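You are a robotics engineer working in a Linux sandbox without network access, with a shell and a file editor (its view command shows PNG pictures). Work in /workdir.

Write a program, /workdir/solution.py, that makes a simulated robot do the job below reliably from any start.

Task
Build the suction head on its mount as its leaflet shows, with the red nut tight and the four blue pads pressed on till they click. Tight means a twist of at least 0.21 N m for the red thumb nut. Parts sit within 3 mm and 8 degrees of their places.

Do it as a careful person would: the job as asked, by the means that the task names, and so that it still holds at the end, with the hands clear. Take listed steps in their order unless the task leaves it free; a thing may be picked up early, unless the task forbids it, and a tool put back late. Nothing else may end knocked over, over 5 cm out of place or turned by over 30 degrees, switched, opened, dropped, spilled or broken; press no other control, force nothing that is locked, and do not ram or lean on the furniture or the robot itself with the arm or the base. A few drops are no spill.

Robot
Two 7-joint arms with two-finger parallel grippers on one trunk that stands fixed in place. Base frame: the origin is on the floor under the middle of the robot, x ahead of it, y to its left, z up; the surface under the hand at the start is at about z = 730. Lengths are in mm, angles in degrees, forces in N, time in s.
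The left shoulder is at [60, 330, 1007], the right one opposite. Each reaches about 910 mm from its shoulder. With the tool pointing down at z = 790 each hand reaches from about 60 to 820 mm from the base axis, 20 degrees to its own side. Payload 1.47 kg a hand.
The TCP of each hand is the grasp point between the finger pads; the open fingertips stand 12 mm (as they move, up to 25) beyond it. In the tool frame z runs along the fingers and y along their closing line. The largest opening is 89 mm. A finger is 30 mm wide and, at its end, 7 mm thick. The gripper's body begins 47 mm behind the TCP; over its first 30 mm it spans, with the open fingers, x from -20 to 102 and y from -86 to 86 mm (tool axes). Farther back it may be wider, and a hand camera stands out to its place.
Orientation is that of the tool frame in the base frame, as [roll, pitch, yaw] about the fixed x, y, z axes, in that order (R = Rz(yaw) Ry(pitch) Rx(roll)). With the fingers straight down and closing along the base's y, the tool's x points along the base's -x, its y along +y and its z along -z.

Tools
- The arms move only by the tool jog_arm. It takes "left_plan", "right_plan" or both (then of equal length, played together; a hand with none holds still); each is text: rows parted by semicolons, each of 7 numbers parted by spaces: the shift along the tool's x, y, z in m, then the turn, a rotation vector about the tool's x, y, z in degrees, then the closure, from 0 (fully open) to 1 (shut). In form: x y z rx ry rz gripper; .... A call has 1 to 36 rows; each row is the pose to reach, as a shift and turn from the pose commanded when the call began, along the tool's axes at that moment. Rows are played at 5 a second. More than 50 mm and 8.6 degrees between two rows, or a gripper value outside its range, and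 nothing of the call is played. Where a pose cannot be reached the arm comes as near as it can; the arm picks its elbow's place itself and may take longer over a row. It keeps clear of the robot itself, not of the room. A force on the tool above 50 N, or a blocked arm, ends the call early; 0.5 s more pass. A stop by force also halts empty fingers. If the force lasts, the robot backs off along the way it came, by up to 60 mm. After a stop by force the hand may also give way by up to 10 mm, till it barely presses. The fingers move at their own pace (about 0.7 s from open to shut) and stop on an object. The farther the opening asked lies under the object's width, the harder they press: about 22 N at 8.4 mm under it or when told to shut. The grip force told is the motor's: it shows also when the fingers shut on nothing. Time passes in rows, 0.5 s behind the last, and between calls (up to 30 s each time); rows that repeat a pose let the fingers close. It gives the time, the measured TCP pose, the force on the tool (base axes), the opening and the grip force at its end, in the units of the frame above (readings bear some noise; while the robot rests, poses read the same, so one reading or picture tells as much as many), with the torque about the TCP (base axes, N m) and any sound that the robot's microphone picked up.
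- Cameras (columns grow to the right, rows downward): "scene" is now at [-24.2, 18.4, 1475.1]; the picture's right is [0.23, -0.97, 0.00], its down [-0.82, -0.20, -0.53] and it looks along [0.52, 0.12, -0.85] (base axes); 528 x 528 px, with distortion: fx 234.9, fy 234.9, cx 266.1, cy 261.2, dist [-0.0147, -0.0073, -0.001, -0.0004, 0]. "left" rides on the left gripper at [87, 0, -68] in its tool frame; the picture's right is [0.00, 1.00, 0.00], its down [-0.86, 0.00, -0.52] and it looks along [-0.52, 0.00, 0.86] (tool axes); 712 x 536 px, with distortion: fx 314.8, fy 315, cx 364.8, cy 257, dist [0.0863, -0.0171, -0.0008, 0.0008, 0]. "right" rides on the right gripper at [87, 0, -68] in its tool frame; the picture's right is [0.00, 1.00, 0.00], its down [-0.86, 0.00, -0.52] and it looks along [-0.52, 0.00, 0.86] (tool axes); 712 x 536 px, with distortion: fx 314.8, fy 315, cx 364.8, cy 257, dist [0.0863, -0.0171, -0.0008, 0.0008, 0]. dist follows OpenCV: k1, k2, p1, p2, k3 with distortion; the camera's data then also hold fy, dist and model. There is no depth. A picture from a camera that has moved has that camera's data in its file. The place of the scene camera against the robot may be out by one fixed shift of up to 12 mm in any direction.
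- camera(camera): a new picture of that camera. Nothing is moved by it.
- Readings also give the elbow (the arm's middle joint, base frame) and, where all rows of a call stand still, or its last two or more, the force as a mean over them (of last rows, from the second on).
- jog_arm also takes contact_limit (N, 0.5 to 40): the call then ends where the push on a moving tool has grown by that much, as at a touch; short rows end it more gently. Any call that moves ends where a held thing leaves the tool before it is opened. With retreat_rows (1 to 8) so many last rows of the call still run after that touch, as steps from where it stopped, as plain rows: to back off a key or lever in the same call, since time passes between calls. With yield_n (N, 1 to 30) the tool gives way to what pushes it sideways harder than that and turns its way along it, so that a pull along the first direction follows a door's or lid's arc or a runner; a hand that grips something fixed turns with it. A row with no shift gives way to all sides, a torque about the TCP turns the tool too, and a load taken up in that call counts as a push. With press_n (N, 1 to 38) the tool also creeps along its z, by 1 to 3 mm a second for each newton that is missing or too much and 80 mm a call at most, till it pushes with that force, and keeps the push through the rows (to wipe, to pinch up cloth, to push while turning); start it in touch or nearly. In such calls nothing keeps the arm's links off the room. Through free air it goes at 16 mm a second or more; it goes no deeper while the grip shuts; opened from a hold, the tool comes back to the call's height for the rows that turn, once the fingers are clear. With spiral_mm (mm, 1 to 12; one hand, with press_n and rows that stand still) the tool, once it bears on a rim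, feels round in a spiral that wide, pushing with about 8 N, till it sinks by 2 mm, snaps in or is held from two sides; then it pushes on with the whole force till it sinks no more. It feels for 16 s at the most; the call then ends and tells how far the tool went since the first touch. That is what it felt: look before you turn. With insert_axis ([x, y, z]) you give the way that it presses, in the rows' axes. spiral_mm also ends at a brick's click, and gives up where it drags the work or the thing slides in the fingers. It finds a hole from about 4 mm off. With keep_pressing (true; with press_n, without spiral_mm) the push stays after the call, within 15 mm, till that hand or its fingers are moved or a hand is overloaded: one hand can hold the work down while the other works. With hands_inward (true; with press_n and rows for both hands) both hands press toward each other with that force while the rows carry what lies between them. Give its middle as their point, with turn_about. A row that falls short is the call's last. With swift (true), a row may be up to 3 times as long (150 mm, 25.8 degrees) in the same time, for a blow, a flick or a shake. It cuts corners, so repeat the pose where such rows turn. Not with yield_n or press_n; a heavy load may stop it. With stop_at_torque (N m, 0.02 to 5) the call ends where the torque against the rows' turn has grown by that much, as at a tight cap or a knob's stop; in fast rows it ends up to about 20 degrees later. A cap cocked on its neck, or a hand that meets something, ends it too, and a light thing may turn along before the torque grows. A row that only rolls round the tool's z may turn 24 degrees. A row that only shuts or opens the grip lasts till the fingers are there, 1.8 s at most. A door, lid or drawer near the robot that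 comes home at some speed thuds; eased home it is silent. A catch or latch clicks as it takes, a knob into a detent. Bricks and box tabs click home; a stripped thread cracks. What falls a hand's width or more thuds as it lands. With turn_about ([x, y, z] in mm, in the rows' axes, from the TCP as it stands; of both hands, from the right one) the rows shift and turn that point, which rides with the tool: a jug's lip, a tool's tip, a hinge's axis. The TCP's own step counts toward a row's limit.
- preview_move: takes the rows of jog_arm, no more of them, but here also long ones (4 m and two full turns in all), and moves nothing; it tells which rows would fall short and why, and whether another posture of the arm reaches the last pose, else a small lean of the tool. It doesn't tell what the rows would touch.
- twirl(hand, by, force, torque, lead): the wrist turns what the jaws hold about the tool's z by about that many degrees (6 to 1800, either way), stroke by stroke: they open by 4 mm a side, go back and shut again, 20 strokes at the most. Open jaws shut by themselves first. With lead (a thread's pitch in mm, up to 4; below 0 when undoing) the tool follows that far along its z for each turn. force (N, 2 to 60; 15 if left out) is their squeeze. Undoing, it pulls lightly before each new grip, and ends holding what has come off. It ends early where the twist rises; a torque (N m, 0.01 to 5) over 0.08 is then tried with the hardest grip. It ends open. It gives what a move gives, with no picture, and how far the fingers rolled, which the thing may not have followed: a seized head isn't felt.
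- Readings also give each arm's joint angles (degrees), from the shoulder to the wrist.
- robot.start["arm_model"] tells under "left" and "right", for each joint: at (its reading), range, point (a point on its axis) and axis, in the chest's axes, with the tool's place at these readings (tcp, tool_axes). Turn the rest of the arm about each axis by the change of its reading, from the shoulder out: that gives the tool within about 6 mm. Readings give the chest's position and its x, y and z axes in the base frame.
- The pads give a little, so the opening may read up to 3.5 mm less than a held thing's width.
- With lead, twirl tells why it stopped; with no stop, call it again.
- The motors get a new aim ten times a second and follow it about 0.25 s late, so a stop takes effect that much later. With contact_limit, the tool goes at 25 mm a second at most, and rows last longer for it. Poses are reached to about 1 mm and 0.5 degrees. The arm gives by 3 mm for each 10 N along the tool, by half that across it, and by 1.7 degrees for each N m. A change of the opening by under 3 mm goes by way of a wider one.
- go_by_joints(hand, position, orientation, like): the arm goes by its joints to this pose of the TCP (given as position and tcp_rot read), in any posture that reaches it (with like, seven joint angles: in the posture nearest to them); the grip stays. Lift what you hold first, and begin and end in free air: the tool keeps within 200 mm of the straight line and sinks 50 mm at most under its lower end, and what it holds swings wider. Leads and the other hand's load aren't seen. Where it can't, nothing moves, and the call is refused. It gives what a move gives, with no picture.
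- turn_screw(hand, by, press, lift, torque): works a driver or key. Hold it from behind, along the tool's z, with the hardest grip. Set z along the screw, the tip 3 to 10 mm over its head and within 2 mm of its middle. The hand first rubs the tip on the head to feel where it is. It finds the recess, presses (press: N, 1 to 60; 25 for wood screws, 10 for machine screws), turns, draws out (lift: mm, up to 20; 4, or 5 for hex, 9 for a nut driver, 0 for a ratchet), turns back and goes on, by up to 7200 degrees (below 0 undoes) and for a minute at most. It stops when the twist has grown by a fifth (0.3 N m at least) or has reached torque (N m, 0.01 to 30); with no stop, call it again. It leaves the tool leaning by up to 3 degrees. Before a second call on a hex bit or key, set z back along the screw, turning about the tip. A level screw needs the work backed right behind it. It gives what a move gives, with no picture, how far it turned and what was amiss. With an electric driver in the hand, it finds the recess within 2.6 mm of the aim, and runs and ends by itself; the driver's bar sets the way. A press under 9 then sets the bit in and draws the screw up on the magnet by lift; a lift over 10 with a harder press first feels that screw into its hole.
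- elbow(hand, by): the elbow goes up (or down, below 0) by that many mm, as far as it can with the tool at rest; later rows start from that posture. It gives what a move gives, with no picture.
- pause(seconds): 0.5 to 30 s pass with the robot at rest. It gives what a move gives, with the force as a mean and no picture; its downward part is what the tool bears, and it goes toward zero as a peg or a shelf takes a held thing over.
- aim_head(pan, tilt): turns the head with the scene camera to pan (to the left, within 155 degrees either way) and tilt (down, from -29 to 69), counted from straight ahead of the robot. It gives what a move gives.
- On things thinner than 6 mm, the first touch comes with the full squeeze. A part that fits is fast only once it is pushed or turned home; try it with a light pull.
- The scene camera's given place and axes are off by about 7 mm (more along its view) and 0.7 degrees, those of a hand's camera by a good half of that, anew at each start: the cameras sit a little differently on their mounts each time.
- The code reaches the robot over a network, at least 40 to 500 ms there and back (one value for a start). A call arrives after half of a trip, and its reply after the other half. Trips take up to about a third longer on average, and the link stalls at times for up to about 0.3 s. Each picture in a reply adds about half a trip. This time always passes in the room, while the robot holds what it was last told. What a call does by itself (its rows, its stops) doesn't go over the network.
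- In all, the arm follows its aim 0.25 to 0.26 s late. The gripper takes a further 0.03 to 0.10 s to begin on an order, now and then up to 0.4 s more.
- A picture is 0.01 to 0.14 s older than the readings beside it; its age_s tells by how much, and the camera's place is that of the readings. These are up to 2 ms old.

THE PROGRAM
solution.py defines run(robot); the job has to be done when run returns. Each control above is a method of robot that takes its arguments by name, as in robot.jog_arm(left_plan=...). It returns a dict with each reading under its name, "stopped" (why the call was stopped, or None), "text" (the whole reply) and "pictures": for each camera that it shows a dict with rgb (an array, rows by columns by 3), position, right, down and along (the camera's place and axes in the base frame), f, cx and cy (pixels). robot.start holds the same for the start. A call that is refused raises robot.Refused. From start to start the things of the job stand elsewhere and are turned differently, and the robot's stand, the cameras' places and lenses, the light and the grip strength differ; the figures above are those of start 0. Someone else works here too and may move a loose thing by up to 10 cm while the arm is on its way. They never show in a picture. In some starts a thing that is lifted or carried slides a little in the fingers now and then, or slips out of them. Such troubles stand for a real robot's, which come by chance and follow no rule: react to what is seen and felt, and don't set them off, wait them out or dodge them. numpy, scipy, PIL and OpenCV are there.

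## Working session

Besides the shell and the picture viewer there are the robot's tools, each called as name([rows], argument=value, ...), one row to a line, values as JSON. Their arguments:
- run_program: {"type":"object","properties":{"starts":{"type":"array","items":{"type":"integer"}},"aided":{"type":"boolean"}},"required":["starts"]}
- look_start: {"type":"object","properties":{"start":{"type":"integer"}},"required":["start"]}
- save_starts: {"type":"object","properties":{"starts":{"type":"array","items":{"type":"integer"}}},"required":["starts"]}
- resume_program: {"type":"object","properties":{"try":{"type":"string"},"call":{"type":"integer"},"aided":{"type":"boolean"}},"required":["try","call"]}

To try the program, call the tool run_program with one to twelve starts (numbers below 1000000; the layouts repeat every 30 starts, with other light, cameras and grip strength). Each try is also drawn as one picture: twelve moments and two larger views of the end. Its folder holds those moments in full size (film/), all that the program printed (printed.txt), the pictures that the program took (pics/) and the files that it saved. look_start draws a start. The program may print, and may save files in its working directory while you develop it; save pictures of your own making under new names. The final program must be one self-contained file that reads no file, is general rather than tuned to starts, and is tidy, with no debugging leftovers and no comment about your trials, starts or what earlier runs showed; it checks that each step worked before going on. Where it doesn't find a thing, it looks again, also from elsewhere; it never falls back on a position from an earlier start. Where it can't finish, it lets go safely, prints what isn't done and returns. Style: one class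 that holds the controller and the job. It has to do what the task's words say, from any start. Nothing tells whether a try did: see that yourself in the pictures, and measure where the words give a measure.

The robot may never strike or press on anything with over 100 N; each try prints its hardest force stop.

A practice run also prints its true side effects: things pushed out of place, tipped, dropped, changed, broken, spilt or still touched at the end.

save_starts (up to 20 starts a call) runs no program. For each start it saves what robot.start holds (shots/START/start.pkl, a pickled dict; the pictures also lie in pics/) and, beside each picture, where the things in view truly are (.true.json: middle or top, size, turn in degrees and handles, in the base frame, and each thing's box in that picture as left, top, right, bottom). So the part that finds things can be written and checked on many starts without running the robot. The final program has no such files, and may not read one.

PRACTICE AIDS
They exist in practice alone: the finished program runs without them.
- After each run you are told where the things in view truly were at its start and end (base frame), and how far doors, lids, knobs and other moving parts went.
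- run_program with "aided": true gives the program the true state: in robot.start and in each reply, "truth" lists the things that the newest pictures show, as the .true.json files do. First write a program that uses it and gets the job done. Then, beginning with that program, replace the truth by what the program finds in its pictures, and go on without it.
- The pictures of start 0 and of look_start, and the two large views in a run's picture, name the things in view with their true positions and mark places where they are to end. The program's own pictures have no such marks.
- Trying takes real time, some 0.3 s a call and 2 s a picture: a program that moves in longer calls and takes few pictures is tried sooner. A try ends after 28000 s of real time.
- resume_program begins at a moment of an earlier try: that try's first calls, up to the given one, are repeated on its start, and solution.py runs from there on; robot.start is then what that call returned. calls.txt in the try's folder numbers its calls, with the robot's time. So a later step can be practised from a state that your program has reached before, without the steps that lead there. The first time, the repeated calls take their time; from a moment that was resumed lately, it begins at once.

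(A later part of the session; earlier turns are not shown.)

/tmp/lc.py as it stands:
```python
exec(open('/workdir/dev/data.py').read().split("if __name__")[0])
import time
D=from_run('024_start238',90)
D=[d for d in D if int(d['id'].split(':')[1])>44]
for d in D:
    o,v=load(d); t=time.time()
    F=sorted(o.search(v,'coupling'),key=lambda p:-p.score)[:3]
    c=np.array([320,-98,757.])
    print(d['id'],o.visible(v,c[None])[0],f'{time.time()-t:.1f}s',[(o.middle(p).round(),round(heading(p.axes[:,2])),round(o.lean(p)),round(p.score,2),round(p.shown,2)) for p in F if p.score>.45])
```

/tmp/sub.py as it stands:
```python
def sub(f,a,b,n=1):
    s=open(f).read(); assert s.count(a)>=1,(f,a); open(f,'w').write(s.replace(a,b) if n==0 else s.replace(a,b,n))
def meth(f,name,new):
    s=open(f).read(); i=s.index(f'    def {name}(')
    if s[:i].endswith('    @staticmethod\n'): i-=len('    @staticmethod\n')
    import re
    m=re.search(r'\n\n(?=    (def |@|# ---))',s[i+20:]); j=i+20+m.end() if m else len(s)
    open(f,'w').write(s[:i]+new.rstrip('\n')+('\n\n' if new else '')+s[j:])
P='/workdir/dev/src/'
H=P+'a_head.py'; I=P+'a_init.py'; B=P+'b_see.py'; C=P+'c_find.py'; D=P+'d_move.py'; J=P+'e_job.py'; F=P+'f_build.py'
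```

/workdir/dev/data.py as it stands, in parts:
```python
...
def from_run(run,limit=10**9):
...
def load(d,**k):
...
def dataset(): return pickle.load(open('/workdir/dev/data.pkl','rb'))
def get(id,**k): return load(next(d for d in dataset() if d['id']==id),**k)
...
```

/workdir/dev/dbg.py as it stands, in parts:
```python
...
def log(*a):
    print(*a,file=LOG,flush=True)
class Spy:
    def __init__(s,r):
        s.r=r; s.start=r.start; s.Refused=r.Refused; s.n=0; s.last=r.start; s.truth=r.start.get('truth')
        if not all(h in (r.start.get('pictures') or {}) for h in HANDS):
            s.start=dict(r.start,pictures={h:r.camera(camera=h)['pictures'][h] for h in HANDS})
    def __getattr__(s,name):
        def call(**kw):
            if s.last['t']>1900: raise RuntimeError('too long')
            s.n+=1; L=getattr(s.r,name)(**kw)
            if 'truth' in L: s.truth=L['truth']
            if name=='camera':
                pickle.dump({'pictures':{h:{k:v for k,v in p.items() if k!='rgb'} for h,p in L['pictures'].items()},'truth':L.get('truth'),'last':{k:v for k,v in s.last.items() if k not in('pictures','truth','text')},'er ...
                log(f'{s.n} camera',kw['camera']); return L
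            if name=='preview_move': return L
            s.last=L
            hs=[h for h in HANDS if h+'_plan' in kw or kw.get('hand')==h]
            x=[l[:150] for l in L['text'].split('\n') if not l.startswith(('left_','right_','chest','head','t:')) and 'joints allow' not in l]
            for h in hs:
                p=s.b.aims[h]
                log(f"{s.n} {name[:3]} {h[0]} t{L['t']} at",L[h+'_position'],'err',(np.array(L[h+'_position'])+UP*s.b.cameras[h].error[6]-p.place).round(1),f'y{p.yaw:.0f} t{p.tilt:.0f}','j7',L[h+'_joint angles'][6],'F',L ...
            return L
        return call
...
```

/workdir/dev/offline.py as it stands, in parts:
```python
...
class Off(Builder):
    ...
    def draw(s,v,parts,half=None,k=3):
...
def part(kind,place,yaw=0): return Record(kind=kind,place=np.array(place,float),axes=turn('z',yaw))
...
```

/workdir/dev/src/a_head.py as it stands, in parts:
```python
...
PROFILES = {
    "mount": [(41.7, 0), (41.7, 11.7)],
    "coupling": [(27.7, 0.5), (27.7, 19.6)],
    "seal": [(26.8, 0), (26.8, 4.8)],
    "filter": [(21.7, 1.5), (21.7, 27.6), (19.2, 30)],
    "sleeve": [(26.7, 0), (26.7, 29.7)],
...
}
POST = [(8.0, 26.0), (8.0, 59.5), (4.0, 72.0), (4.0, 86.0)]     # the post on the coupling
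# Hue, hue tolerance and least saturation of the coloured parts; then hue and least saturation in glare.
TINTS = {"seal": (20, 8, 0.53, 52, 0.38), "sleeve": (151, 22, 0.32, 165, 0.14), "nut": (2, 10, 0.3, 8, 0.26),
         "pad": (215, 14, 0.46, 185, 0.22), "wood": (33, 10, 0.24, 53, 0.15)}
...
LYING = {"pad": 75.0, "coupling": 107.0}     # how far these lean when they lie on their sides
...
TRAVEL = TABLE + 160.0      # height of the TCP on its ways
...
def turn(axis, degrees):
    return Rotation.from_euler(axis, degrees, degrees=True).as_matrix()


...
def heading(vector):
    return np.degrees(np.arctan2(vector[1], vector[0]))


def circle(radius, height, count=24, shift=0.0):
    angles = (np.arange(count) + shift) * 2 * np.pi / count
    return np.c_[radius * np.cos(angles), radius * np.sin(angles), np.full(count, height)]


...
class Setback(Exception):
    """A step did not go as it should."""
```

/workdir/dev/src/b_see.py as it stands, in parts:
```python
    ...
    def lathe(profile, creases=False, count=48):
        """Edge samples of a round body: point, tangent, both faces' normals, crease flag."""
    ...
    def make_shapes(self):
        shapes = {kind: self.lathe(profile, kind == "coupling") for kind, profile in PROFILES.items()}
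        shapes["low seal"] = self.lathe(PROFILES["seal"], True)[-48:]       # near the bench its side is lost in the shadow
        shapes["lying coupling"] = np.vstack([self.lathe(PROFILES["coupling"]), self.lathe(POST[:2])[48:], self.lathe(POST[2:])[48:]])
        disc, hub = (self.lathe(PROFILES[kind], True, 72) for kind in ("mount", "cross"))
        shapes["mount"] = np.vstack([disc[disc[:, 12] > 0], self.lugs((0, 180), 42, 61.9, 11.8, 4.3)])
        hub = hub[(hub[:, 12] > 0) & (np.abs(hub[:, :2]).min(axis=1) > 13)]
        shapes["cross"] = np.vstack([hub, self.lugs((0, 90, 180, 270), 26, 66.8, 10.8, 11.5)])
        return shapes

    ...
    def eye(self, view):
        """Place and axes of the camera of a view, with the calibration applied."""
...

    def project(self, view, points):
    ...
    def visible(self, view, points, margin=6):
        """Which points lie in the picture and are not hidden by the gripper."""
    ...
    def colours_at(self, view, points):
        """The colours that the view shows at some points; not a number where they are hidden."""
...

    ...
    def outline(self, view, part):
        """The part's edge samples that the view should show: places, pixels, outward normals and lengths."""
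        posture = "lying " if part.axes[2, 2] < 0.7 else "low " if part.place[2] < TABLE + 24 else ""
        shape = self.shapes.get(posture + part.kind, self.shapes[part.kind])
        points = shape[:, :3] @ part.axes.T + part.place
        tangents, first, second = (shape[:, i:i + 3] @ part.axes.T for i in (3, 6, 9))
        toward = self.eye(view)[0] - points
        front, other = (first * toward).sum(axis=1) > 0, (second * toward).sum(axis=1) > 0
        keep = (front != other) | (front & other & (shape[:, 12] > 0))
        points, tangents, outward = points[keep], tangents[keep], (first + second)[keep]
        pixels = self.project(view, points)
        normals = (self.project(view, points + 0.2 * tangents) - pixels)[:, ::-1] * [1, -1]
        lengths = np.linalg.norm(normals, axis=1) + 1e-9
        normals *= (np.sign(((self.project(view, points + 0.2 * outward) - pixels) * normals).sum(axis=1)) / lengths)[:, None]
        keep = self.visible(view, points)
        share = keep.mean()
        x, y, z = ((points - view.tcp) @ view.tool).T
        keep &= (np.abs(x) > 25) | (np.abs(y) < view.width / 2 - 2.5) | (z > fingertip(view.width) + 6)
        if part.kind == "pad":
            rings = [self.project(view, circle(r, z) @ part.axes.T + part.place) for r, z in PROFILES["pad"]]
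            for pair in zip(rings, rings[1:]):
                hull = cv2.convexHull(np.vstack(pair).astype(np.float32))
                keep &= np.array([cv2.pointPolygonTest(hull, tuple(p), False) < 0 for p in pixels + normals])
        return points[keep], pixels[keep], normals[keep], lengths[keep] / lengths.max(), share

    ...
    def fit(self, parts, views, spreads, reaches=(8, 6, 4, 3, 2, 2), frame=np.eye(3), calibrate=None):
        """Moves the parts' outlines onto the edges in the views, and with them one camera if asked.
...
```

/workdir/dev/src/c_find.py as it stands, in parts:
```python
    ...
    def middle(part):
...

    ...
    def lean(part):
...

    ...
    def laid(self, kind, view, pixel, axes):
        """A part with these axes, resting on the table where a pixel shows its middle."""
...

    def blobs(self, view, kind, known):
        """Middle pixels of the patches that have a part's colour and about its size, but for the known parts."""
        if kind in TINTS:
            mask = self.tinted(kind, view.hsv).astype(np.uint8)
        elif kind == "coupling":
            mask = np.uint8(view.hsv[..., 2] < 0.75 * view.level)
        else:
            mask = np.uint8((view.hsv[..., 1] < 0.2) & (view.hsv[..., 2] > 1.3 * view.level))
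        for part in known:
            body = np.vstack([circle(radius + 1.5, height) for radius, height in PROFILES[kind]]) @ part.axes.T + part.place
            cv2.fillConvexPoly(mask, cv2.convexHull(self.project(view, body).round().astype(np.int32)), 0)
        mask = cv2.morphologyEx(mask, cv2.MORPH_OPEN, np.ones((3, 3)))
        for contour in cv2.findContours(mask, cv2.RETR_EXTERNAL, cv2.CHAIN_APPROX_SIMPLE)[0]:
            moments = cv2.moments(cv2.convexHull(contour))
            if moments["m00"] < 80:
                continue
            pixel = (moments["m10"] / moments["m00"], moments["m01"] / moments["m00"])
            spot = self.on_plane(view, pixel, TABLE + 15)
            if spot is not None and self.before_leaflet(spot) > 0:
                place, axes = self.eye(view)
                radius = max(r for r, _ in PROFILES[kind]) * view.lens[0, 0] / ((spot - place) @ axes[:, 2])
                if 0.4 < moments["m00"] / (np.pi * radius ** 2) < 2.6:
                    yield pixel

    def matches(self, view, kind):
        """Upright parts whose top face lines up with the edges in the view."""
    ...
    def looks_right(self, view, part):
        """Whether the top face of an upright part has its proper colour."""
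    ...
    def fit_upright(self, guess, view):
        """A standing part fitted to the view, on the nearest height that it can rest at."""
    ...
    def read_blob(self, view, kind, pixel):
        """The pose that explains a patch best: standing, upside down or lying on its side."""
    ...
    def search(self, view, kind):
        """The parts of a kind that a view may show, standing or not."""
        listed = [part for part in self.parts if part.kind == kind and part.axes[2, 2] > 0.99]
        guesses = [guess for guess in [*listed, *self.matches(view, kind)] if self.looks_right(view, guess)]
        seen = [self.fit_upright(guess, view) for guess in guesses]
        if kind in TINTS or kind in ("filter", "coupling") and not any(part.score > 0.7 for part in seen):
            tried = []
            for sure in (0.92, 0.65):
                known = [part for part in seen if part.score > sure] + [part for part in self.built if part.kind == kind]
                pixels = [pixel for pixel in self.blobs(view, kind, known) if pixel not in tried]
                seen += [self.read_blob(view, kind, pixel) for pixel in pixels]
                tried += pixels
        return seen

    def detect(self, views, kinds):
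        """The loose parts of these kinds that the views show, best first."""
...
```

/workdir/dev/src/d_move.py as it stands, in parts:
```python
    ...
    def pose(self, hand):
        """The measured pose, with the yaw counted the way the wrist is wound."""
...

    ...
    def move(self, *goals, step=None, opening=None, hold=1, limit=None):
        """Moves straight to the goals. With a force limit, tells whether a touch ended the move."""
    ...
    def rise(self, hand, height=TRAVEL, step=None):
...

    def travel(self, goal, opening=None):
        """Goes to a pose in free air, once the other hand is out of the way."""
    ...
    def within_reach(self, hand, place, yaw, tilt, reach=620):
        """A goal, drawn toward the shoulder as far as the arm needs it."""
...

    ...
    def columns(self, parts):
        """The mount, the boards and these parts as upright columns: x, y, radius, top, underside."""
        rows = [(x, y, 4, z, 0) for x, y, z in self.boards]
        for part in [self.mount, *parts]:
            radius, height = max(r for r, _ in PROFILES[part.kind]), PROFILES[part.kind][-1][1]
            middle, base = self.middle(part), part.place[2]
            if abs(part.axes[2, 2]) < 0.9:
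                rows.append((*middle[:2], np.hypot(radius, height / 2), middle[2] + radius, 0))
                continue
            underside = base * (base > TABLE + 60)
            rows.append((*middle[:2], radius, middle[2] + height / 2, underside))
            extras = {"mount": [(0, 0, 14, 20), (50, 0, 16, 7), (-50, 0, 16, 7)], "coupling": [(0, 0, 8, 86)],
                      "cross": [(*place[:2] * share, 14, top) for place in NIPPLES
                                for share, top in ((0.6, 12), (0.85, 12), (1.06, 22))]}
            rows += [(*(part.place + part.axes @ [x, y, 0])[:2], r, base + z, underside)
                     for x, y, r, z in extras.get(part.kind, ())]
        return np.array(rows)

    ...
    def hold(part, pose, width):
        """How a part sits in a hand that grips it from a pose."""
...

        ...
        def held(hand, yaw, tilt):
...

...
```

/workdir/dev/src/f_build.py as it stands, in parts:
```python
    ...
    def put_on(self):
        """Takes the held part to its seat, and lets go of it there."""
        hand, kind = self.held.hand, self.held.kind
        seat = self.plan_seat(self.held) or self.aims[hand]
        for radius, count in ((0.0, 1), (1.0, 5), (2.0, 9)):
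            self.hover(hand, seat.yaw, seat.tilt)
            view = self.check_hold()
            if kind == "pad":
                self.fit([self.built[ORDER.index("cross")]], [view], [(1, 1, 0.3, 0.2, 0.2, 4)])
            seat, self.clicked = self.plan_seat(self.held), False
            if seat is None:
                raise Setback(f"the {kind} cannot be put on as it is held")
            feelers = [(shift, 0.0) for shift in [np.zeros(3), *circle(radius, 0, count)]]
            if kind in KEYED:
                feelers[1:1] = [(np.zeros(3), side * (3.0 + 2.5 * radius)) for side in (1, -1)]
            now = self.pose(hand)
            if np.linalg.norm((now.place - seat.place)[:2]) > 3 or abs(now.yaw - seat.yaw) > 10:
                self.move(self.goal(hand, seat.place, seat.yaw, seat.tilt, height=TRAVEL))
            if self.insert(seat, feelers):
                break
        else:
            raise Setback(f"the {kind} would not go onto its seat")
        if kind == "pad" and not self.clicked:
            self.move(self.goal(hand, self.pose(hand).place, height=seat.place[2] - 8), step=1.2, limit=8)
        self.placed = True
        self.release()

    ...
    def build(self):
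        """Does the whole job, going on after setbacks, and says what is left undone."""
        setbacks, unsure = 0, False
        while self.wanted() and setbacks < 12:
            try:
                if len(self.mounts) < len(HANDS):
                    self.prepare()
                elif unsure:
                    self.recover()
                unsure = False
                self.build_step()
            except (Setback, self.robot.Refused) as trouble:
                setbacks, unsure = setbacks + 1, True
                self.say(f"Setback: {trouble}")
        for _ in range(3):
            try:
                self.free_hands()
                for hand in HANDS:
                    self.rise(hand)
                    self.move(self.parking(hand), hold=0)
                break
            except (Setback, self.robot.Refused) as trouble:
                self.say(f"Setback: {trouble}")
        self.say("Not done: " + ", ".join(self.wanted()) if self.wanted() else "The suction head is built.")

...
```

View /tmp/a.png

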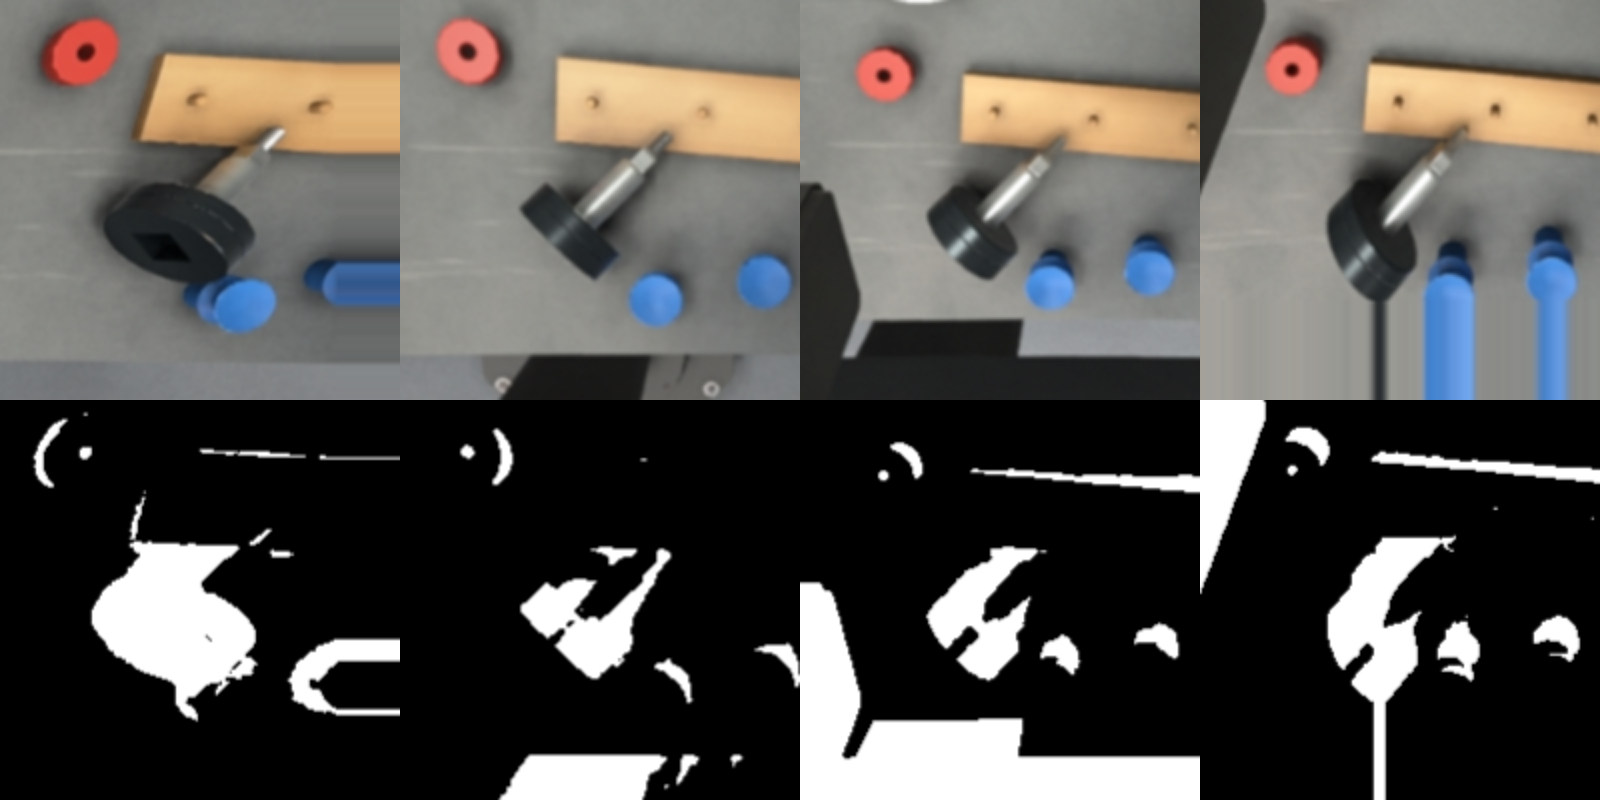

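```bash
cd /workdir; cat > /tmp/v2.py <<'E'
exec(open('/workdir/dev/data.py').read().split("if __name__")[0])
D=from_run('024_start238',90)
ims=[]
for n in (45,46,49,52,55,62):
    d=next(d for d in D if d['id'].endswith(f':{n}'))
    o,v=load(d)
    best=None
    for yaw in range(0,360,15):
        px=o.project(v,np.array([[324,-102,757.]]))[0]
        p=o.laid('coupling',v,px,turn('z',yaw)@turn('y',107))
        o.fit([p],[v],[(5,5,2,4,4,15)])
        if best is None or p.score>best.score: best=p
    print(n,o.middle(best),heading(best.axes[:,2]),o.lean(best),best.score)
    ims.append(o.draw(v,[best],half=80,k=3))
cv2.imwrite('/tmp/a.png',np.vstack([np.hstack(ims[:3]),np.hstack(ims[3:])]))
import collections
L=[]
for d in dataset()[::3]:
    if d['tag'] in('START','SURVEY'):
        o,v=load(d)
        for p in v.things:
            if p.kind=='coupling' and p.state=='loose':
                side=circle(27.7,10)+p.place; e=o.eye(v)[0]; f=((side-p.place)[:,:2]*(e-side)[:,:2]).sum(1)>27.7*60
                c=o.colours_at(v,side[f]) if f.sum()>3 else np.zeros((0,3))*np.nan
                top=o.colours_at(v,circle(22,19.6)+p.place)
                if np.isfinite(top).all(): L.append((v.level,np.nanmedian(c.max(1))/255 if len(c) else np.nan,np.median(top.max(1))/255))
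L=np.array(L); L=L[np.argsort(L[:,0])]; print(L[::2])
E
python3 /tmp/v2.py
```

```text
45 [318.68 -98.75 759.86] -43.799612004854 104.64559343847544 0.6952165826348021
46 [ 322.21 -103.97  758.5 ] -45.28886361749364 109.57804697610483 0.5924509823316928
49 [ 322.23 -103.93  758.57] -56.810292472069875 110.37069545747602 0.6654397225185285
52 [ 326.68 -103.86  758.1 ] -165.29708405265563 113.07170398025369 0.6602168672468748
55 [ 323.76 -102.07  758.92] -151.82501094138087 108.27910194593414 0.5863572867956407
62 [318.88 -98.63 759.85] -42.66428612293598 104.74894861977226 0.6942419753545568
[[0.39 0.09 0.14]
 [0.44 0.08 0.15]
 [0.46 0.11 0.17]
 [0.46  nan 0.34]
 [0.47 0.17 0.18]
 [0.48 0.17 0.2 ]
 [0.49 0.13 0.19]
 [0.49 0.12 0.17]
 [0.5  0.1  0.16]
 [0.5  0.13 0.15]
 [0.5  0.13 0.16]
 [0.5  0.13 0.19]
 [0.51 0.16 0.23]
 [0.51 0.12 0.17]
 [0.52 0.15 0.19]
 [0.52 0.15 0.17]
 [0.52 0.17 0.24]
 [0.53 0.15 0.19]
 [0.53 0.13 0.18]
 [0.54 0.14 0.19]
 [0.54 0.15 0.21]
 [0.54 0.19 0.24]
 [0.55 0.3  0.19]
 [0.56 0.15 0.24]
 [0.56 0.27 0.2 ]
 [0.57 0.19 0.24]
 [0.58 0.15 0.21]
 [0.58 0.19 0.27]
 [0.61 0.16 0.22]
 [0.84 0.27 0.51]]
```

View /tmp/a.png

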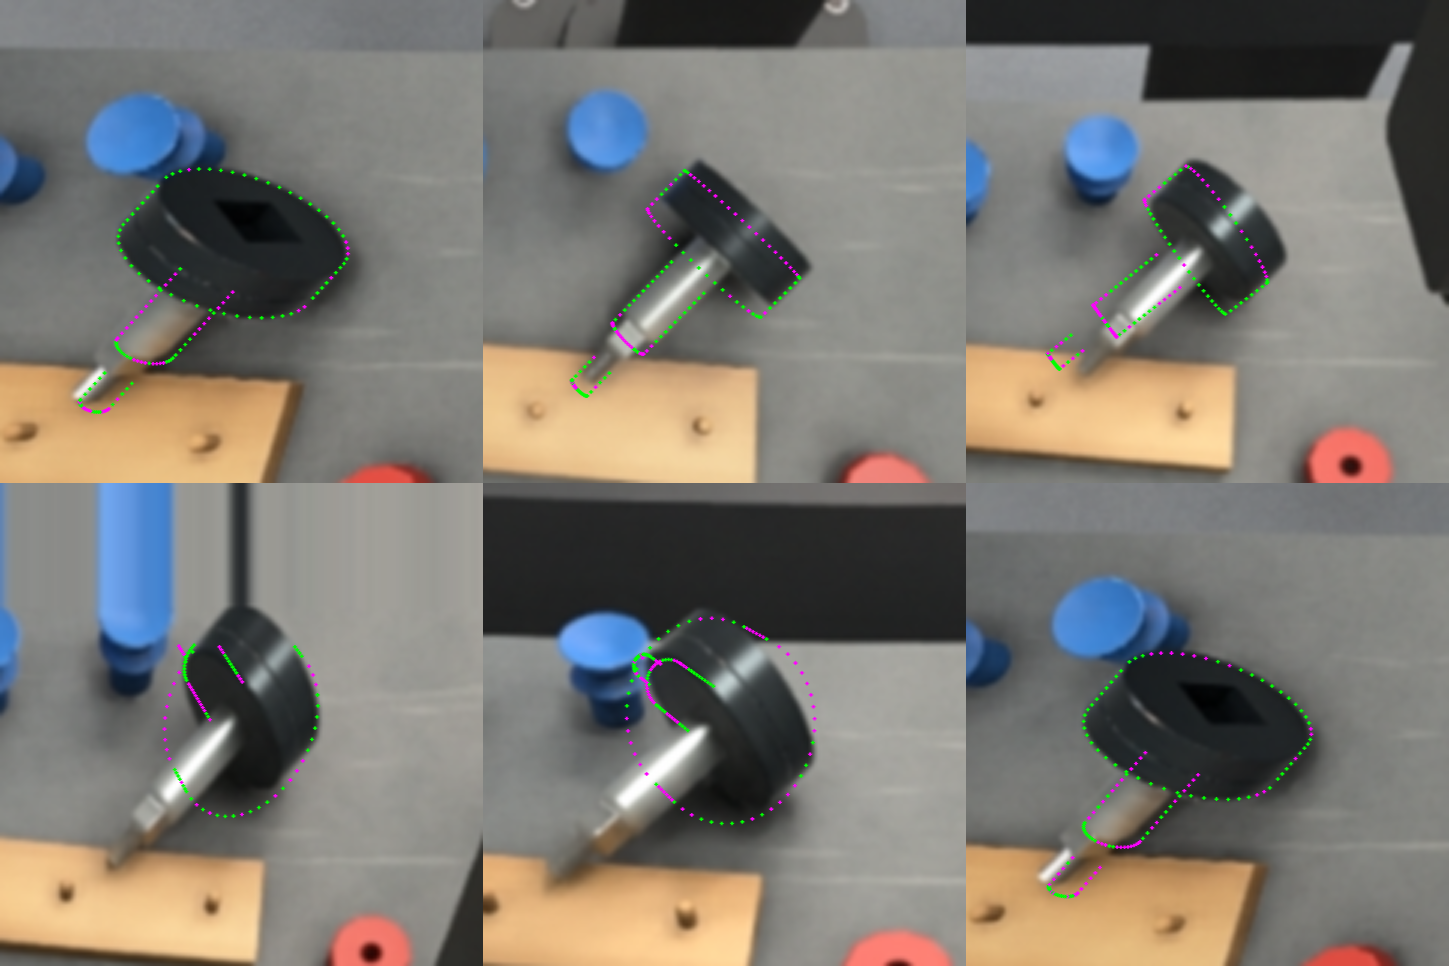

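```bash
cd /workdir; cp -r dev/src /tmp/src_bak4; cat > /tmp/e6.py <<'E'
exec(open('/tmp/sub.py').read())
sub(B,'''        shapes["lying coupling"] = np.vstack([self.lathe(PROFILES["coupling"]), self.lathe(POST[:2])[48:], self.lathe(POST[2:])[48:]])
''','''        shapes["lying coupling"] = np.vstack([self.lathe(PROFILES["coupling"]), self.lathe(POST[:2])[48:-48]])
''')
sub(B,'''        if part.kind == "pad":
            rings = [self.project(view, circle(r, z) @ part.axes.T + part.place) for r, z in PROFILES["pad"]]
''','''        if part.kind == "pad" or posture + part.kind == "lying coupling":       # these hide some of their own edges
            rings = [self.project(view, circle(r, z) @ part.axes.T + part.place) for r, z in PROFILES[part.kind]]
''')
sub(C,'''            mask = np.uint8(view.hsv[..., 2] < 0.75 * view.level)
''','''            mask = cv2.morphologyEx(np.uint8(view.hsv[..., 2] < 0.5 * view.level), cv2.MORPH_CLOSE, np.ones((7, 7)))
''')
sub(H,'POST = [(8.0, 26.0), (8.0, 59.5), (4.0, 72.0), (4.0, 86.0)]','POST = [(7.6, 26.0), (7.6, 59.5), (4.0, 86.0)]')
E
python3 /tmp/e6.py; python3 /tmp/lc.py | grep True | cut -c1-200
```

```text
024_start238:45 True 0.6s [(array([ 321., -101.,  759.]), -53, 111, np.float64(0.46), np.float64(1.0))]
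024_start238:46 True 0.5s [(array([ 320., -102.,  759.]), -58, 108, np.float64(0.6), np.float64(1.0)), (array([ 373., -332.,  740.]), -148, 0, np.float64(0.45), np.float64(1.0))]
024_start238:49 True 0.5s [(array([ 344., -110.,  740.]), 162, 0, np.float64(0.62), np.float64(1.0)), (array([ 320., -101.,  760.]), -51, 102, np.float64(0.54), np.float64(1.0))]
024_start238:52 True 0.4s [(array([ 523., -297.,  740.]), -145, 0, np.float64(0.66), np.float64(1.0)), (array([ 554., -159.,  740.]), 137, 0, np.float64(0.6), np.float64(1.0)), (array([426., -43., 740
024_start238:55 True 0.3s [(array([ 340., -108.,  740.]), -12, 0, np.float64(0.53), np.float64(1.0))]
024_start238:57 True 0.3s [(array([ 518., -287.,  740.]), -83, 0, np.float64(0.5), np.float64(1.0)), (array([ 330., -143.,  740.]), -111, 0, np.float64(0.46), np.float64(1.0))]
024_start238:59 True 0.3s []
024_start238:62 True 0.7s [(array([ 321., -101.,  759.]), -54, 112, np.float64(0.49), np.float64(1.0)), (array([ 317., -105.,  740.]), 83, 0, np.float64(0.47), np.float64(1.0))]
024_start238:63 True 0.4s [(array([ 321., -103.,  760.]), -59, 106, np.float64(0.54), np.float64(1.0)), (array([ 270., -131.,  740.]), -128, 0, np.float64(0.46), np.float64(1.0))]
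024_start238:66 True 0.4s [(array([ 344., -110.,  740.]), 130, 0, np.float64(0.63), np.float64(1.0)), (array([ 320., -101.,  760.]), -53, 102, np.float64(0.56), np.float64(1.0))]
024_start238:69 True 0.4s [(array([ 554., -158.,  740.]), 161, 0, np.float64(0.61), np.float64(1.0)), (array([ 523., -297.,  740.]), -147, 0, np.float64(0.58), np.float64(1.0)), (array([ 321., -102., 
024_start238:72 True 0.3s [(array([ 553., -160.,  740.]), -170, 0, np.float64(0.54), np.float64(1.0)), (array([ 324., -108.,  759.]), -59, 109, np.float64(0.47), np.float64(1.0))]
024_start238:75 True 0.4s [(array([ 319., -100.,  760.]), -49, 104, np.float64(0.62), np.float64(1.0)), (array([ 550., -160.,  740.]), -22, 0, np.float64(0.56), np.float64(1.0)), (array([308., -93., 7
024_start238:80 True 0.5s [(array([571., 370., 740.]), -159, 0, np.float64(0.58), np.float64(0.52)), (array([ 316., -113.,  740.]), 97, 0, np.float64(0.51), np.float64(1.0)), (array([483., 373., 740.]
024_start238:81 True 0.6s [(array([ 320., -102.,  760.]), -56, 105, np.float64(0.63), np.float64(1.0))]
024_start238:83 True 0.5s [(array([487., 372., 740.]), -94, 0, np.float64(0.51), np.float64(1.0)), (array([ 332., -102.,  759.]), -33, 110, np.float64(0.46), np.float64(1.0))]
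024_start238:84 True 0.4s [(array([ 520., -295.,  740.]), -70, 0, np.float64(0.51), np.float64(1.0))]
024_start238:87 True 0.6s [(array([ 348., -107.,  740.]), 152, 0, np.float64(0.5), np.float64(1.0)), (array([ 552., -159.,  740.]), -20, 0, np.float64(0.46), np.float64(1.0))]
024_start238:89 True 0.7s [(array([ 321., -100.,  759.]), -52, 110, np.float64(0.53), np.float64(1.0)), (array([ 315., -113.,  740.]), 42, 0, np.float64(0.5), np.float64(1.0))]
024_start238:90 True 0.3s [(array([ 320., -102.,  759.]), -58, 108, np.float64(0.56), np.float64(1.0)), (array([ 373., -331.,  740.]), -178, 0, np.float64(0.5), np.float64(1.0)), (array([-64., -16., 7
```

```bash
cd /workdir; cat > /tmp/v3.py <<'E'
exec(open('/workdir/dev/data.py').read().split("if __name__")[0])
D=from_run('024_start238',90)
ims=[]
for n in (45,46,49,52,55,57):
    d=next(d for d in D if d['id'].endswith(f':{n}'))
    o,v=load(d)
    px=o.project(v,np.array([[319,-99,758.]]))[0]
    B=list(o.blobs(v,'coupling',[])); b=min(B,key=lambda b:np.hypot(*(b-px))) if B else px
    best=o.read_blob(v,'coupling',b)
    p=o.laid('coupling',v,px,turn('z',-46)@turn('y',104)); o.fit([p],[v],[(5,5,2,4,4,15)])
    print(n,len(B),np.array(b)-px,o.middle(best),heading(best.axes[:,2]),o.lean(best),best.score,'| true seed',o.middle(p),heading(p.axes[:,2]),o.lean(p),p.score)
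    ims.append(np.vstack([o.draw(v,[best],half=60,k=2),o.draw(v,[p],half=60,k=2)]))
cv2.imwrite('/tmp/a.png',np.hstack(ims))
E
python3 /tmp/v3.py
```

```text
45 2 [ 6.49 -7.13] [ 321.05 -100.68  759.23] -53.46621845816922 110.64175344355371 0.46364650185561795 | true seed [ 318.11 -100.01  758.97] -45.906099805737185 103.95015652111073 0.9480452739267847
46 2 [ 4.4  -2.73] [ 320.39 -102.1   759.18] -57.51865478528734 107.80692559657618 0.6006412728505831 | true seed [318.26 -99.49 759.08] -46.22308814640046 103.88086514557357 0.9823396140979082
49 3 [ 1.47 -1.76] [ 319.71 -100.82  760.33] -51.07276234013025 102.31297355397035 0.5361586614364755 | true seed [318.67 -99.73 759.25] -46.02735755372795 103.39937934241739 0.9684514470932236
52 2 [ 2.48 -2.13] [ 322.   -100.82  759.43] -155.69343029189687 107.88743252351837 0.4669856465007839 | true seed [318.47 -99.86 759.05] -45.637496368093885 104.14092517516802 0.892832455093689
55 2 [153.59 -79.37] [ 418.36 -212.86  759.71] 87.69094402798268 106.74030694134137 0.15012903462883287 | true seed [319.52 -99.61 760.08] -46.12502606985725 103.94938957446712 0.9021065791081118
57 2 [24.23  7.65] [ 336.44 -104.86  759.75] -56.23891187815281 103.91568001027085 0.29823671195844104 | true seed [319.3  -99.52 759.8 ] -46.79888673974373 103.94400090152692 0.8894967807267614
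```

View /tmp/a.png

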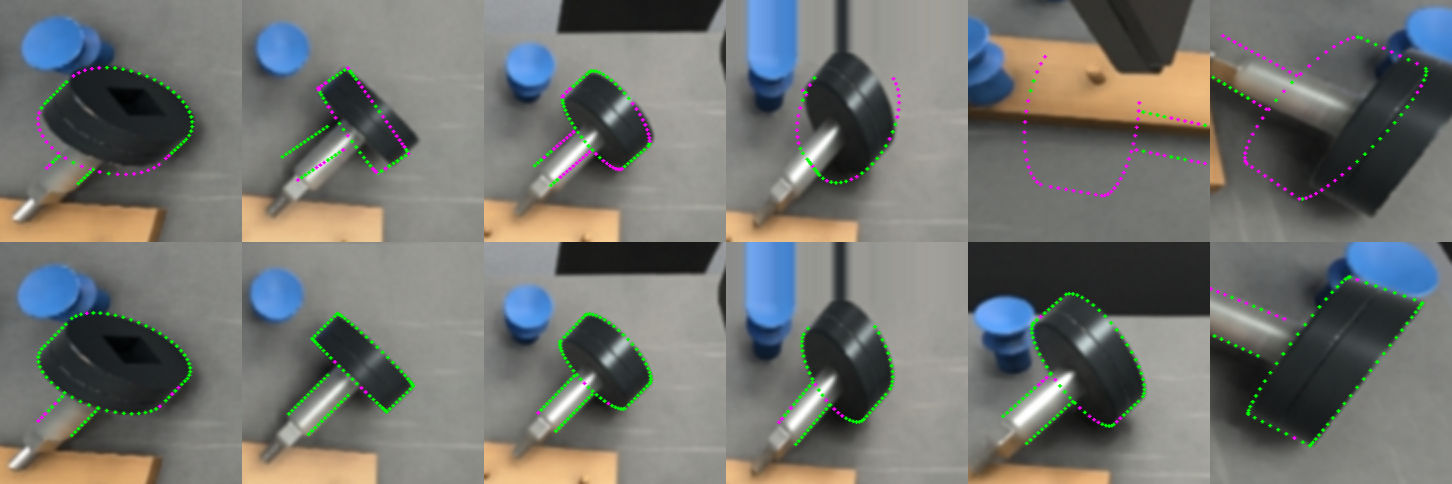

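```bash
cd /workdir; cat > /tmp/e7.py <<'E'
exec(open('/tmp/sub.py').read())
meth(C,'read_blob','''    def polish(self, part, view):
        """The best of many fits that start near the pose of a part that does not stand."""
        dice = np.random.default_rng(0)
        self.fit([part], [view], [(3, 3, 2, 4, 4, 8)], (6, 4, 3, 2, 2))
        for _ in range(24):
            if part.score > 0.92:
                break
            pixel = self.project(view, self.middle(part)[None] + dice.normal(0, 3, 3))[0]
            swing = Rotation.from_rotvec(dice.normal(0, [9, 9, 14]), degrees=True).as_matrix()
            trial = self.laid(part.kind, view, pixel, swing @ part.axes)
            self.fit([trial], [view], [(5, 5, 2, 6, 6, 15)])
            if trial.score > part.score and trial.shown > 0.7:
                part = trial
        part.score -= 0.12
        return part

    def read_blob(self, view, kind, pixel):
        """The pose that explains a patch best: standing, upside down or lying on its side."""
        poses = [self.fit_upright(self.laid(kind, view, pixel, np.eye(3)), view)] if kind in TINTS else []
        if kind == "seal" or poses and poses[0].score > 0.92:
            return poses[0]
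        if kind == "pad":
            poses.append(self.laid(kind, view, pixel, turn("x", 180)))
            self.fit(poses[-1:], [view], [(5, 5, 0.1, 0.01, 0.01, 0.01)])
            poses[-1].score -= 0.06
        lying = [self.laid(kind, view, pixel, turn("z", yaw) @ turn("y", LYING.get(kind, 90)))
                 for yaw in range(0, 360 if kind in LYING else 180, 30)]
        for part in lying:
            self.fit([part], [view], [(5, 5, 2, 4, 4, 15)])
        poses += [self.polish(part, view) for part in sorted(lying, key=lambda part: -part.score)[:2] if part.score > 0.4]
        return max(poses or lying, key=lambda part: part.score)
''')
sub(C,'''        listed = [part for part in self.parts if part.kind == kind and part.axes[2, 2] > 0.99]
        guesses = [guess for guess in [*listed, *self.matches(view, kind)] if self.looks_right(view, guess)]
        seen = [self.fit_upright(guess, view) for guess in guesses]
''','''        listed = [part for part in self.parts if part.kind == kind and self.visible(view, self.middle(part)[None])[0]]
        guesses = [*(part for part in listed if self.lean(part) < 5), *self.matches(view, kind)]
        seen = [self.fit_upright(guess, view) for guess in guesses if self.looks_right(view, guess)]
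        seen += [self.polish(Record(**vars(part)), view) for part in listed if 5 < self.lean(part) < 175]
''')
E
python3 /tmp/e7.py; python3 /tmp/lc.py | grep True | cut -c1-200
```

```text
024_start238:45 True 0.8s [(array([ 318., -100.,  759.]), -46, 104, np.float64(0.83), np.float64(1.0))]
024_start238:46 True 0.9s [(array([318., -99., 758.]), -46, 104, np.float64(0.87), np.float64(1.0)), (array([ 373., -332.,  740.]), -148, 0, np.float64(0.45), np.float64(1.0))]
024_start238:49 True 0.5s [(array([318., -99., 757.]), -46, 103, np.float64(0.85), np.float64(1.0)), (array([ 344., -110.,  740.]), 162, 0, np.float64(0.62), np.float64(1.0))]
024_start238:52 True 1.9s [(array([316., -99., 757.]), -45, 103, np.float64(0.8), np.float64(0.81)), (array([ 523., -297.,  740.]), -145, 0, np.float64(0.66), np.float64(1.0)), (array([ 554., -159.,  
024_start238:55 True 0.5s [(array([ 340., -108.,  740.]), -12, 0, np.float64(0.53), np.float64(1.0))]
024_start238:57 True 0.5s [(array([ 334., -101.,  760.]), -42, 104, np.float64(0.58), np.float64(1.0)), (array([ 518., -287.,  740.]), -83, 0, np.float64(0.5), np.float64(1.0)), (array([ 330., -143., 
024_start238:59 True 0.7s [(array([492., 275., 762.]), 33, 106, np.float64(0.51), np.float64(0.52))]
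024_start238:62 True 0.6s [(array([ 318., -100.,  759.]), -46, 104, np.float64(0.82), np.float64(1.0)), (array([ 317., -105.,  740.]), 83, 0, np.float64(0.47), np.float64(1.0))]
024_start238:63 True 1.0s [(array([318., -99., 757.]), -46, 104, np.float64(0.87), np.float64(1.0)), (array([ 270., -131.,  740.]), -128, 0, np.float64(0.46), np.float64(1.0))]
024_start238:66 True 0.6s [(array([317., -99., 757.]), -46, 103, np.float64(0.86), np.float64(1.0)), (array([ 344., -110.,  740.]), 130, 0, np.float64(0.63), np.float64(1.0))]
024_start238:69 True 1.5s [(array([ 318., -100.,  759.]), -46, 105, np.float64(0.8), np.float64(0.81)), (array([ 554., -158.,  740.]), 161, 0, np.float64(0.61), np.float64(1.0)), (array([ 523., -297.,
024_start238:72 True 1.4s [(array([318., -99., 757.]), -46, 103, np.float64(0.84), np.float64(1.0)), (array([ 553., -160.,  740.]), -170, 0, np.float64(0.54), np.float64(1.0))]
024_start238:75 True 0.9s [(array([317., -98., 757.]), -46, 103, np.float64(0.86), np.float64(1.0)), (array([ 550., -160.,  740.]), -22, 0, np.float64(0.56), np.float64(1.0)), (array([308., -93., 740.
024_start238:80 True 0.8s [(array([ 318., -101.,  758.]), -46, 104, np.float64(0.8), np.float64(1.0)), (array([571., 370., 740.]), -159, 0, np.float64(0.58), np.float64(0.52)), (array([ 316., -113.,  
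024_start238:81 True 0.6s [(array([ 319., -100.,  759.]), -46, 104, np.float64(0.87), np.float64(1.0))]
024_start238:83 True 0.8s [(array([ 320., -101.,  761.]), 153, 99, np.float64(0.57), np.float64(1.0)), (array([487., 372., 740.]), -94, 0, np.float64(0.51), np.float64(1.0))]
024_start238:84 True 0.9s [(array([ 520., -295.,  740.]), -70, 0, np.float64(0.51), np.float64(1.0))]
024_start238:87 True 1.2s [(array([ 318., -100.,  759.]), -46, 103, np.float64(0.81), np.float64(1.0)), (array([ 348., -107.,  740.]), 152, 0, np.float64(0.5), np.float64(1.0)), (array([ 552., -159., 
024_start238:89 True 0.5s [(array([ 318., -100.,  759.]), -46, 104, np.float64(0.82), np.float64(1.0)), (array([ 315., -113.,  740.]), 42, 0, np.float64(0.5), np.float64(1.0))]
024_start238:90 True 0.9s [(array([318., -99., 758.]), -46, 104, np.float64(0.86), np.float64(1.0)), (array([ 373., -331.,  740.]), -178, 0, np.float64(0.5), np.float64(1.0)), (array([-64., -16., 760.
```

```bash
cd /workdir; cat > /tmp/e8.py <<'E'
exec(open('/tmp/sub.py').read())
meth(C,'read_blob','''    def read_blob(self, view, kind, pixel):
        """The pose that explains a patch best: standing, upside down, leaning or lying on its side."""
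        poses = [self.fit_upright(self.laid(kind, view, pixel, np.eye(3)), view)] if kind in TINTS else []
        if poses and poses[0].score > (0.6 if kind == "seal" else 0.92):
            return poses[0]
        if kind == "pad":
            poses.append(self.laid(kind, view, pixel, turn("x", 180)))
            self.fit(poses[-1:], [view], [(5, 5, 0.1, 0.01, 0.01, 0.01)])
            poses[-1].score -= 0.06
        yaws = range(0, 0 if kind == "seal" else 360 if kind in LYING else 180, 30)
        lying = [self.laid(kind, view, pixel, turn("z", yaw) @ turn("y", LYING.get(kind, 90))) for yaw in yaws]
        for part in lying:
            self.fit([part], [view], [(5, 5, 2, 4, 4, 15)])
        rough = sorted(lying, key=lambda part: -part.score)[:2]
        if all(part.score < 0.7 for part in poses):
            rough += poses
        poses += [self.polish(part, view) for part in rough if part.score > 0.35]
        return max(poses or lying, key=lambda part: part.score)
''')
sub(C,'''        dice = np.random.default_rng(0)
''','''        dice, part = np.random.default_rng(0), Record(**vars(part))
''')
sub(C,'self.polish(Record(**vars(part)), view)','self.polish(part, view)')
sub(D,'''            if abs(part.axes[2, 2]) < 0.9:
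                rows.append((*middle[:2], np.hypot(radius, height / 2), middle[2] + radius, 0))
''','''            if abs(part.axes[2, 2]) < 0.9:
                rows.append((*middle[:2], np.hypot(radius, height / 2), middle[2] + radius, 0))
                post = [part.place + part.axes[:, 2] * along for along in (40, 55, 70, 82) if part.kind == "coupling"]
                rows += [(x, y, 9, z + 8, 0) for x, y, z in post]
''')
meth(D,'hold','''    def hold(self, part, pose, width):
        """How a part sits in a hand that grips it from a pose, once the fingers have centred and squared it."""
        axes, middle = pose.axes.T @ part.axes, (self.middle(part) - pose.place) @ pose.axes
        axes = Rotation.from_rotvec(np.cross(axes[:, 2], axes[:, 2] * [1, 0, 1])).as_matrix() @ axes
        return Record(kind=part.kind, hand=pose.hand, width=width, pose=pose, axes=axes,
                      offset=middle * [1, 0, 1] - axes[:, 2] * PROFILES[part.kind][-1][1] / 2)
''')
sub(J,'''        now = self.pose(hand)
        self.held = self.hold(part, now, reading)
        self.held.offset[1] -= ((self.middle(part) - now.place) @ now.axes)[1]
''','''        self.held = self.hold(part, self.pose(hand), reading)
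''')
E
python3 /tmp/e8.py; cat /tmp/sub.py; grep -n "def hold" -B2 -A8 dev/src/d_move.py
cat > dev/drop.py <<'E'
class Drop(Debug):
    dropped=-1; CH=0.65
    def put_on(s):
        n=len(s.built)
        if n>s.dropped:
            s.dropped=n; rng=np.random.default_rng(int(s.mount.place[0]*1000)+n)
            if rng.random()<s.CH and n not in (9,10):
                h=s.held.hand; s.rise(h); a=s.pose(h).place; b=np.r_[s.mount.place[:2],TRAVEL]; f=rng.uniform(0,0.9)
                s.travel(s.within_reach(h,a+f*(b-a),s.aims[h].yaw,np.clip(s.aims[h].tilt+rng.uniform(-25,25),-20,30),600))
                held,s.held=s.held,None; at=s.pose(h).place
                s.move(s.within_reach(h,at+turn('z',rng.uniform(0,360))[:,0]*rng.uniform(20,70),s.aims[h].yaw,s.aims[h].tilt,610),step=20,opening=held.width+20)
                raise Setback(f'TEST dropped {held.kind} at {(at-s.mount.place).round()}')
        super().put_on()
    def survey(s,*a):
        super().survey(*a)
        T=s.robot.truth or []
def run(robot):
    b=Drop(robot); Spy.LIMIT=2600
    try: b.build()
    except Exception: log('## CRASH',traceback.format_exc())
    print(''.join(l[:150]+('' if len(l)<=150 else '\n') for l in open('log.txt') if l.startswith('##') or l.startswith('  File') or 'Error' in l))
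E
sed -i "s/if s.last\['t'\]>1900/if s.last['t']>s.LIMIT/; s/^class Spy:/class Spy:\n    LIMIT=1900/" dev/dbg.py
sed -i 's/setbacks < 12/setbacks < PATIENCE/' dev/src/f_build.py
sed -i 's/^STATION = .*/&\nPATIENCE = 12               # setbacks after which the job is given up/' dev/src/a_head.py
sed -i 's/b=Drop(robot); /global PATIENCE; PATIENCE=22; b=Drop(robot); /' dev/drop.py
(timeout 560 python3 dev/ev.py all {} 3)
```

```text
def sub(f,a,b,n=1):
    s=open(f).read(); assert s.count(a)>=1,(f,a); open(f,'w').write(s.replace(a,b) if n==0 else s.replace(a,b,n))
def meth(f,name,new):
    s=open(f).read(); i=s.index(f'    def {name}(')
    if s[:i].endswith('    @staticmethod\n'): i-=len('    @staticmethod\n')
    import re
    m=re.search(r'\n\n(?=    (def |@|# ---))',s[i+20:]); j=i+20+m.end() if m else len(s)
    open(f,'w').write(s[:i]+new.rstrip('\n')+('\n\n' if new else '')+s[j:])
P='/workdir/dev/src/'
H=P+'a_head.py'; I=P+'a_init.py'; B=P+'b_see.py'; C=P+'c_find.py'; D=P+'d_move.py'; J=P+'e_job.py'; F=P+'f_build.py'
229-        return self.goal(hand, spot - (fingertip(self.span(part)) - past) * axes[:, 2] + UP * lift, yaw, tilt)
230-
231:    def hold(self, part, pose, width):
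232-        """How a part sits in a hand that grips it from a pose, once the fingers have centred and squared it."""
233-        axes, middle = pose.axes.T @ part.axes, (self.middle(part) - pose.place) @ pose.axes
234-        axes = Rotation.from_rotvec(np.cross(axes[:, 2], axes[:, 2] * [1, 0, 1])).as_matrix() @ axes
235-        return Record(kind=part.kind, hand=pose.hand, width=width, pose=pose, axes=axes,
236-                      offset=middle * [1, 0, 1] - axes[:, 2] * PROFILES[part.kind][-1][1] / 2)
237-
238-    @staticmethod
239-    def upright_tilt(held):
views 170 cpu/view 2.87
coupling {'ok': 78} err [0.7 1.2 1.8] score [0.81 0.88 0.94] false []
seal {'ok': 119, 'miss': 2} err [0.6 1.3 3.1] score [0.66 0.78 0.99] false []
filter {'ok': 72} err [0.5 0.9 1.1] score [0.79 0.85 0.96] false []
sleeve {'ok': 77, 'miss': 3} err [0.3 0.7 0.8] score [0.7  0.75 0.88] false []
cross {'ok': 53} err [0.5 1.1 1.3] score [0.85 0.97 1.  ] false []
nut {'ok': 71, 'pose': 3} err [0.6 1.3 2.3] score [0.74 0.84 0.96] false []
pad {'ok': 378, 'false': 2, 'pose': 3} err [0.6 1.3 2.2] score [0.8  0.89 0.98] false [0.75, 0.74]
```

```bash
cd /workdir; cat dev/drop.py | head -5; grep -n PATIENCE dev/src/*; python3 - <<'E'
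import pickle,numpy as np
np.set_printoptions(precision=1,suppress=True)
for x in pickle.load(open('/tmp/ev.pkl','rb')):
    if x[0] in('pose','false','miss'): print(x)
E
```

```text
class Drop(Debug):
    dropped=-1; CH=0.65
    def put_on(s):
        n=len(s.built)
        if n>s.dropped:
dev/src/a_head.py:55:PATIENCE = 12               # setbacks after which the job is given up
dev/src/f_build.py:164:        while self.wanted() and setbacks < PATIENCE:
('miss', 'seal', '017_start42:12', 'CALIB', array([383., 204., 748.]), np.float64(91.50824136049445), 0, np.float64(397.3476718800837))
('miss', 'sleeve', '017_start42:18', 'CALIB', array([364. ,  25. , 744.9]), 99, 0, np.float64(278.81979899154294))
('miss', 'seal', '017_start42:84', 'SURVEY', array([387., 114., 748.]), 99, 0, np.float64(454.0318902583285))
('false', 'pad', '017_start44:9', 'SURVEY', array([ 458. , -321.4,  749.4]), 0, np.float64(0.7478930857707279), 0)
('miss', 'sleeve', '017_start49:5', 'SURVEY', array([511. , 142. , 744.9]), 99, 0, np.float64(359.77052473399976))
('miss', 'sleeve', '017_start49:207', 'SURVEY', array([530. , 171. , 744.9]), 99, 0, np.float64(358.37485889206425))
('pose', 'pad', 's9:right', 'START', array([498. , -20. , 743.5]), nan, np.float64(0.8015683152014403), np.float64(444.965481807297))
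('pose', 'nut', 's127:right', 'START', array([437. ,  62. , 737.4]), nan, np.float64(0.6448720322184913), np.float64(370.01901640321125))
('false', 'pad', 's136:right', 'START', array([ 498.8, -375.7,  748.7]), 0, np.float64(0.7423060274826431), 0)
('pose', 'nut', 's144:left', 'START', array([494. , 347. , 737.4]), nan, np.float64(0.7440143637044246), np.float64(409.3657319561568))
('pose', 'pad', 's150:left', 'START', array([565. , 345. , 743.5]), nan, np.float64(0.7882087833398556), np.float64(460.37384808435843))
('pose', 'nut', 's156:left', 'START', array([702. , -22. , 737.4]), nan, np.float64(0.852550072656842), np.float64(531.39812052735))
('pose', 'pad', 's159:left', 'START', array([377. , 118. , 743.5]), nan, np.float64(0.7622492898705331), np.float64(341.99880116748943))
```

```bash
cd /workdir; cat > /tmp/v4.py <<'E'
exec(open('/workdir/dev/data.py').read().split("if __name__")[0])
R=[x for x in pickle.load(open('/tmp/ev.pkl','rb')) if x[0] in('pose','false')]
ims=[]
for x in R[:16]:
    o,v=get(x[2]); F=o.detect([v],[x[1]]); f=min(F,key=lambda f:np.linalg.norm((o.middle(f)-x[4])[:2]))
    up=o.fit_upright(o.laid(x[1],v,o.project(v,o.middle(f)[None])[0],np.eye(3)),v)
    print(x[:3],round(o.lean(f)),round(f.score,2),round(f.shown,2),'upright',round(up.score,2),round(up.shown,2))
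    ims.append(np.vstack([o.draw(v,[f],half=30,k=3),o.draw(v,[up],half=30,k=3)]))
cv2.imwrite('/tmp/a.png',np.hstack(ims))
E
python3 /tmp/v4.py
```

```text
('false', 'pad', '017_start44:9') 118 0.75 0.84 upright 0.47 0.83
('pose', 'pad', 's9:right') 38 0.8 1.0 upright 0.79 1.0
('pose', 'nut', 's127:right') 131 0.64 1.0 upright 0.6 1.0
('false', 'pad', 's136:right') 156 0.74 1.0 upright 0.52 1.0
('pose', 'nut', 's144:left') 123 0.74 1.0 upright 0.72 1.0
('pose', 'pad', 's150:left') 41 0.79 1.0 upright 0.75 1.0
('pose', 'nut', 's156:left') 116 0.85 1.0 upright 0.84 1.0
('pose', 'pad', 's159:left') 180 0.76 0.87 upright 0.76 0.87
```

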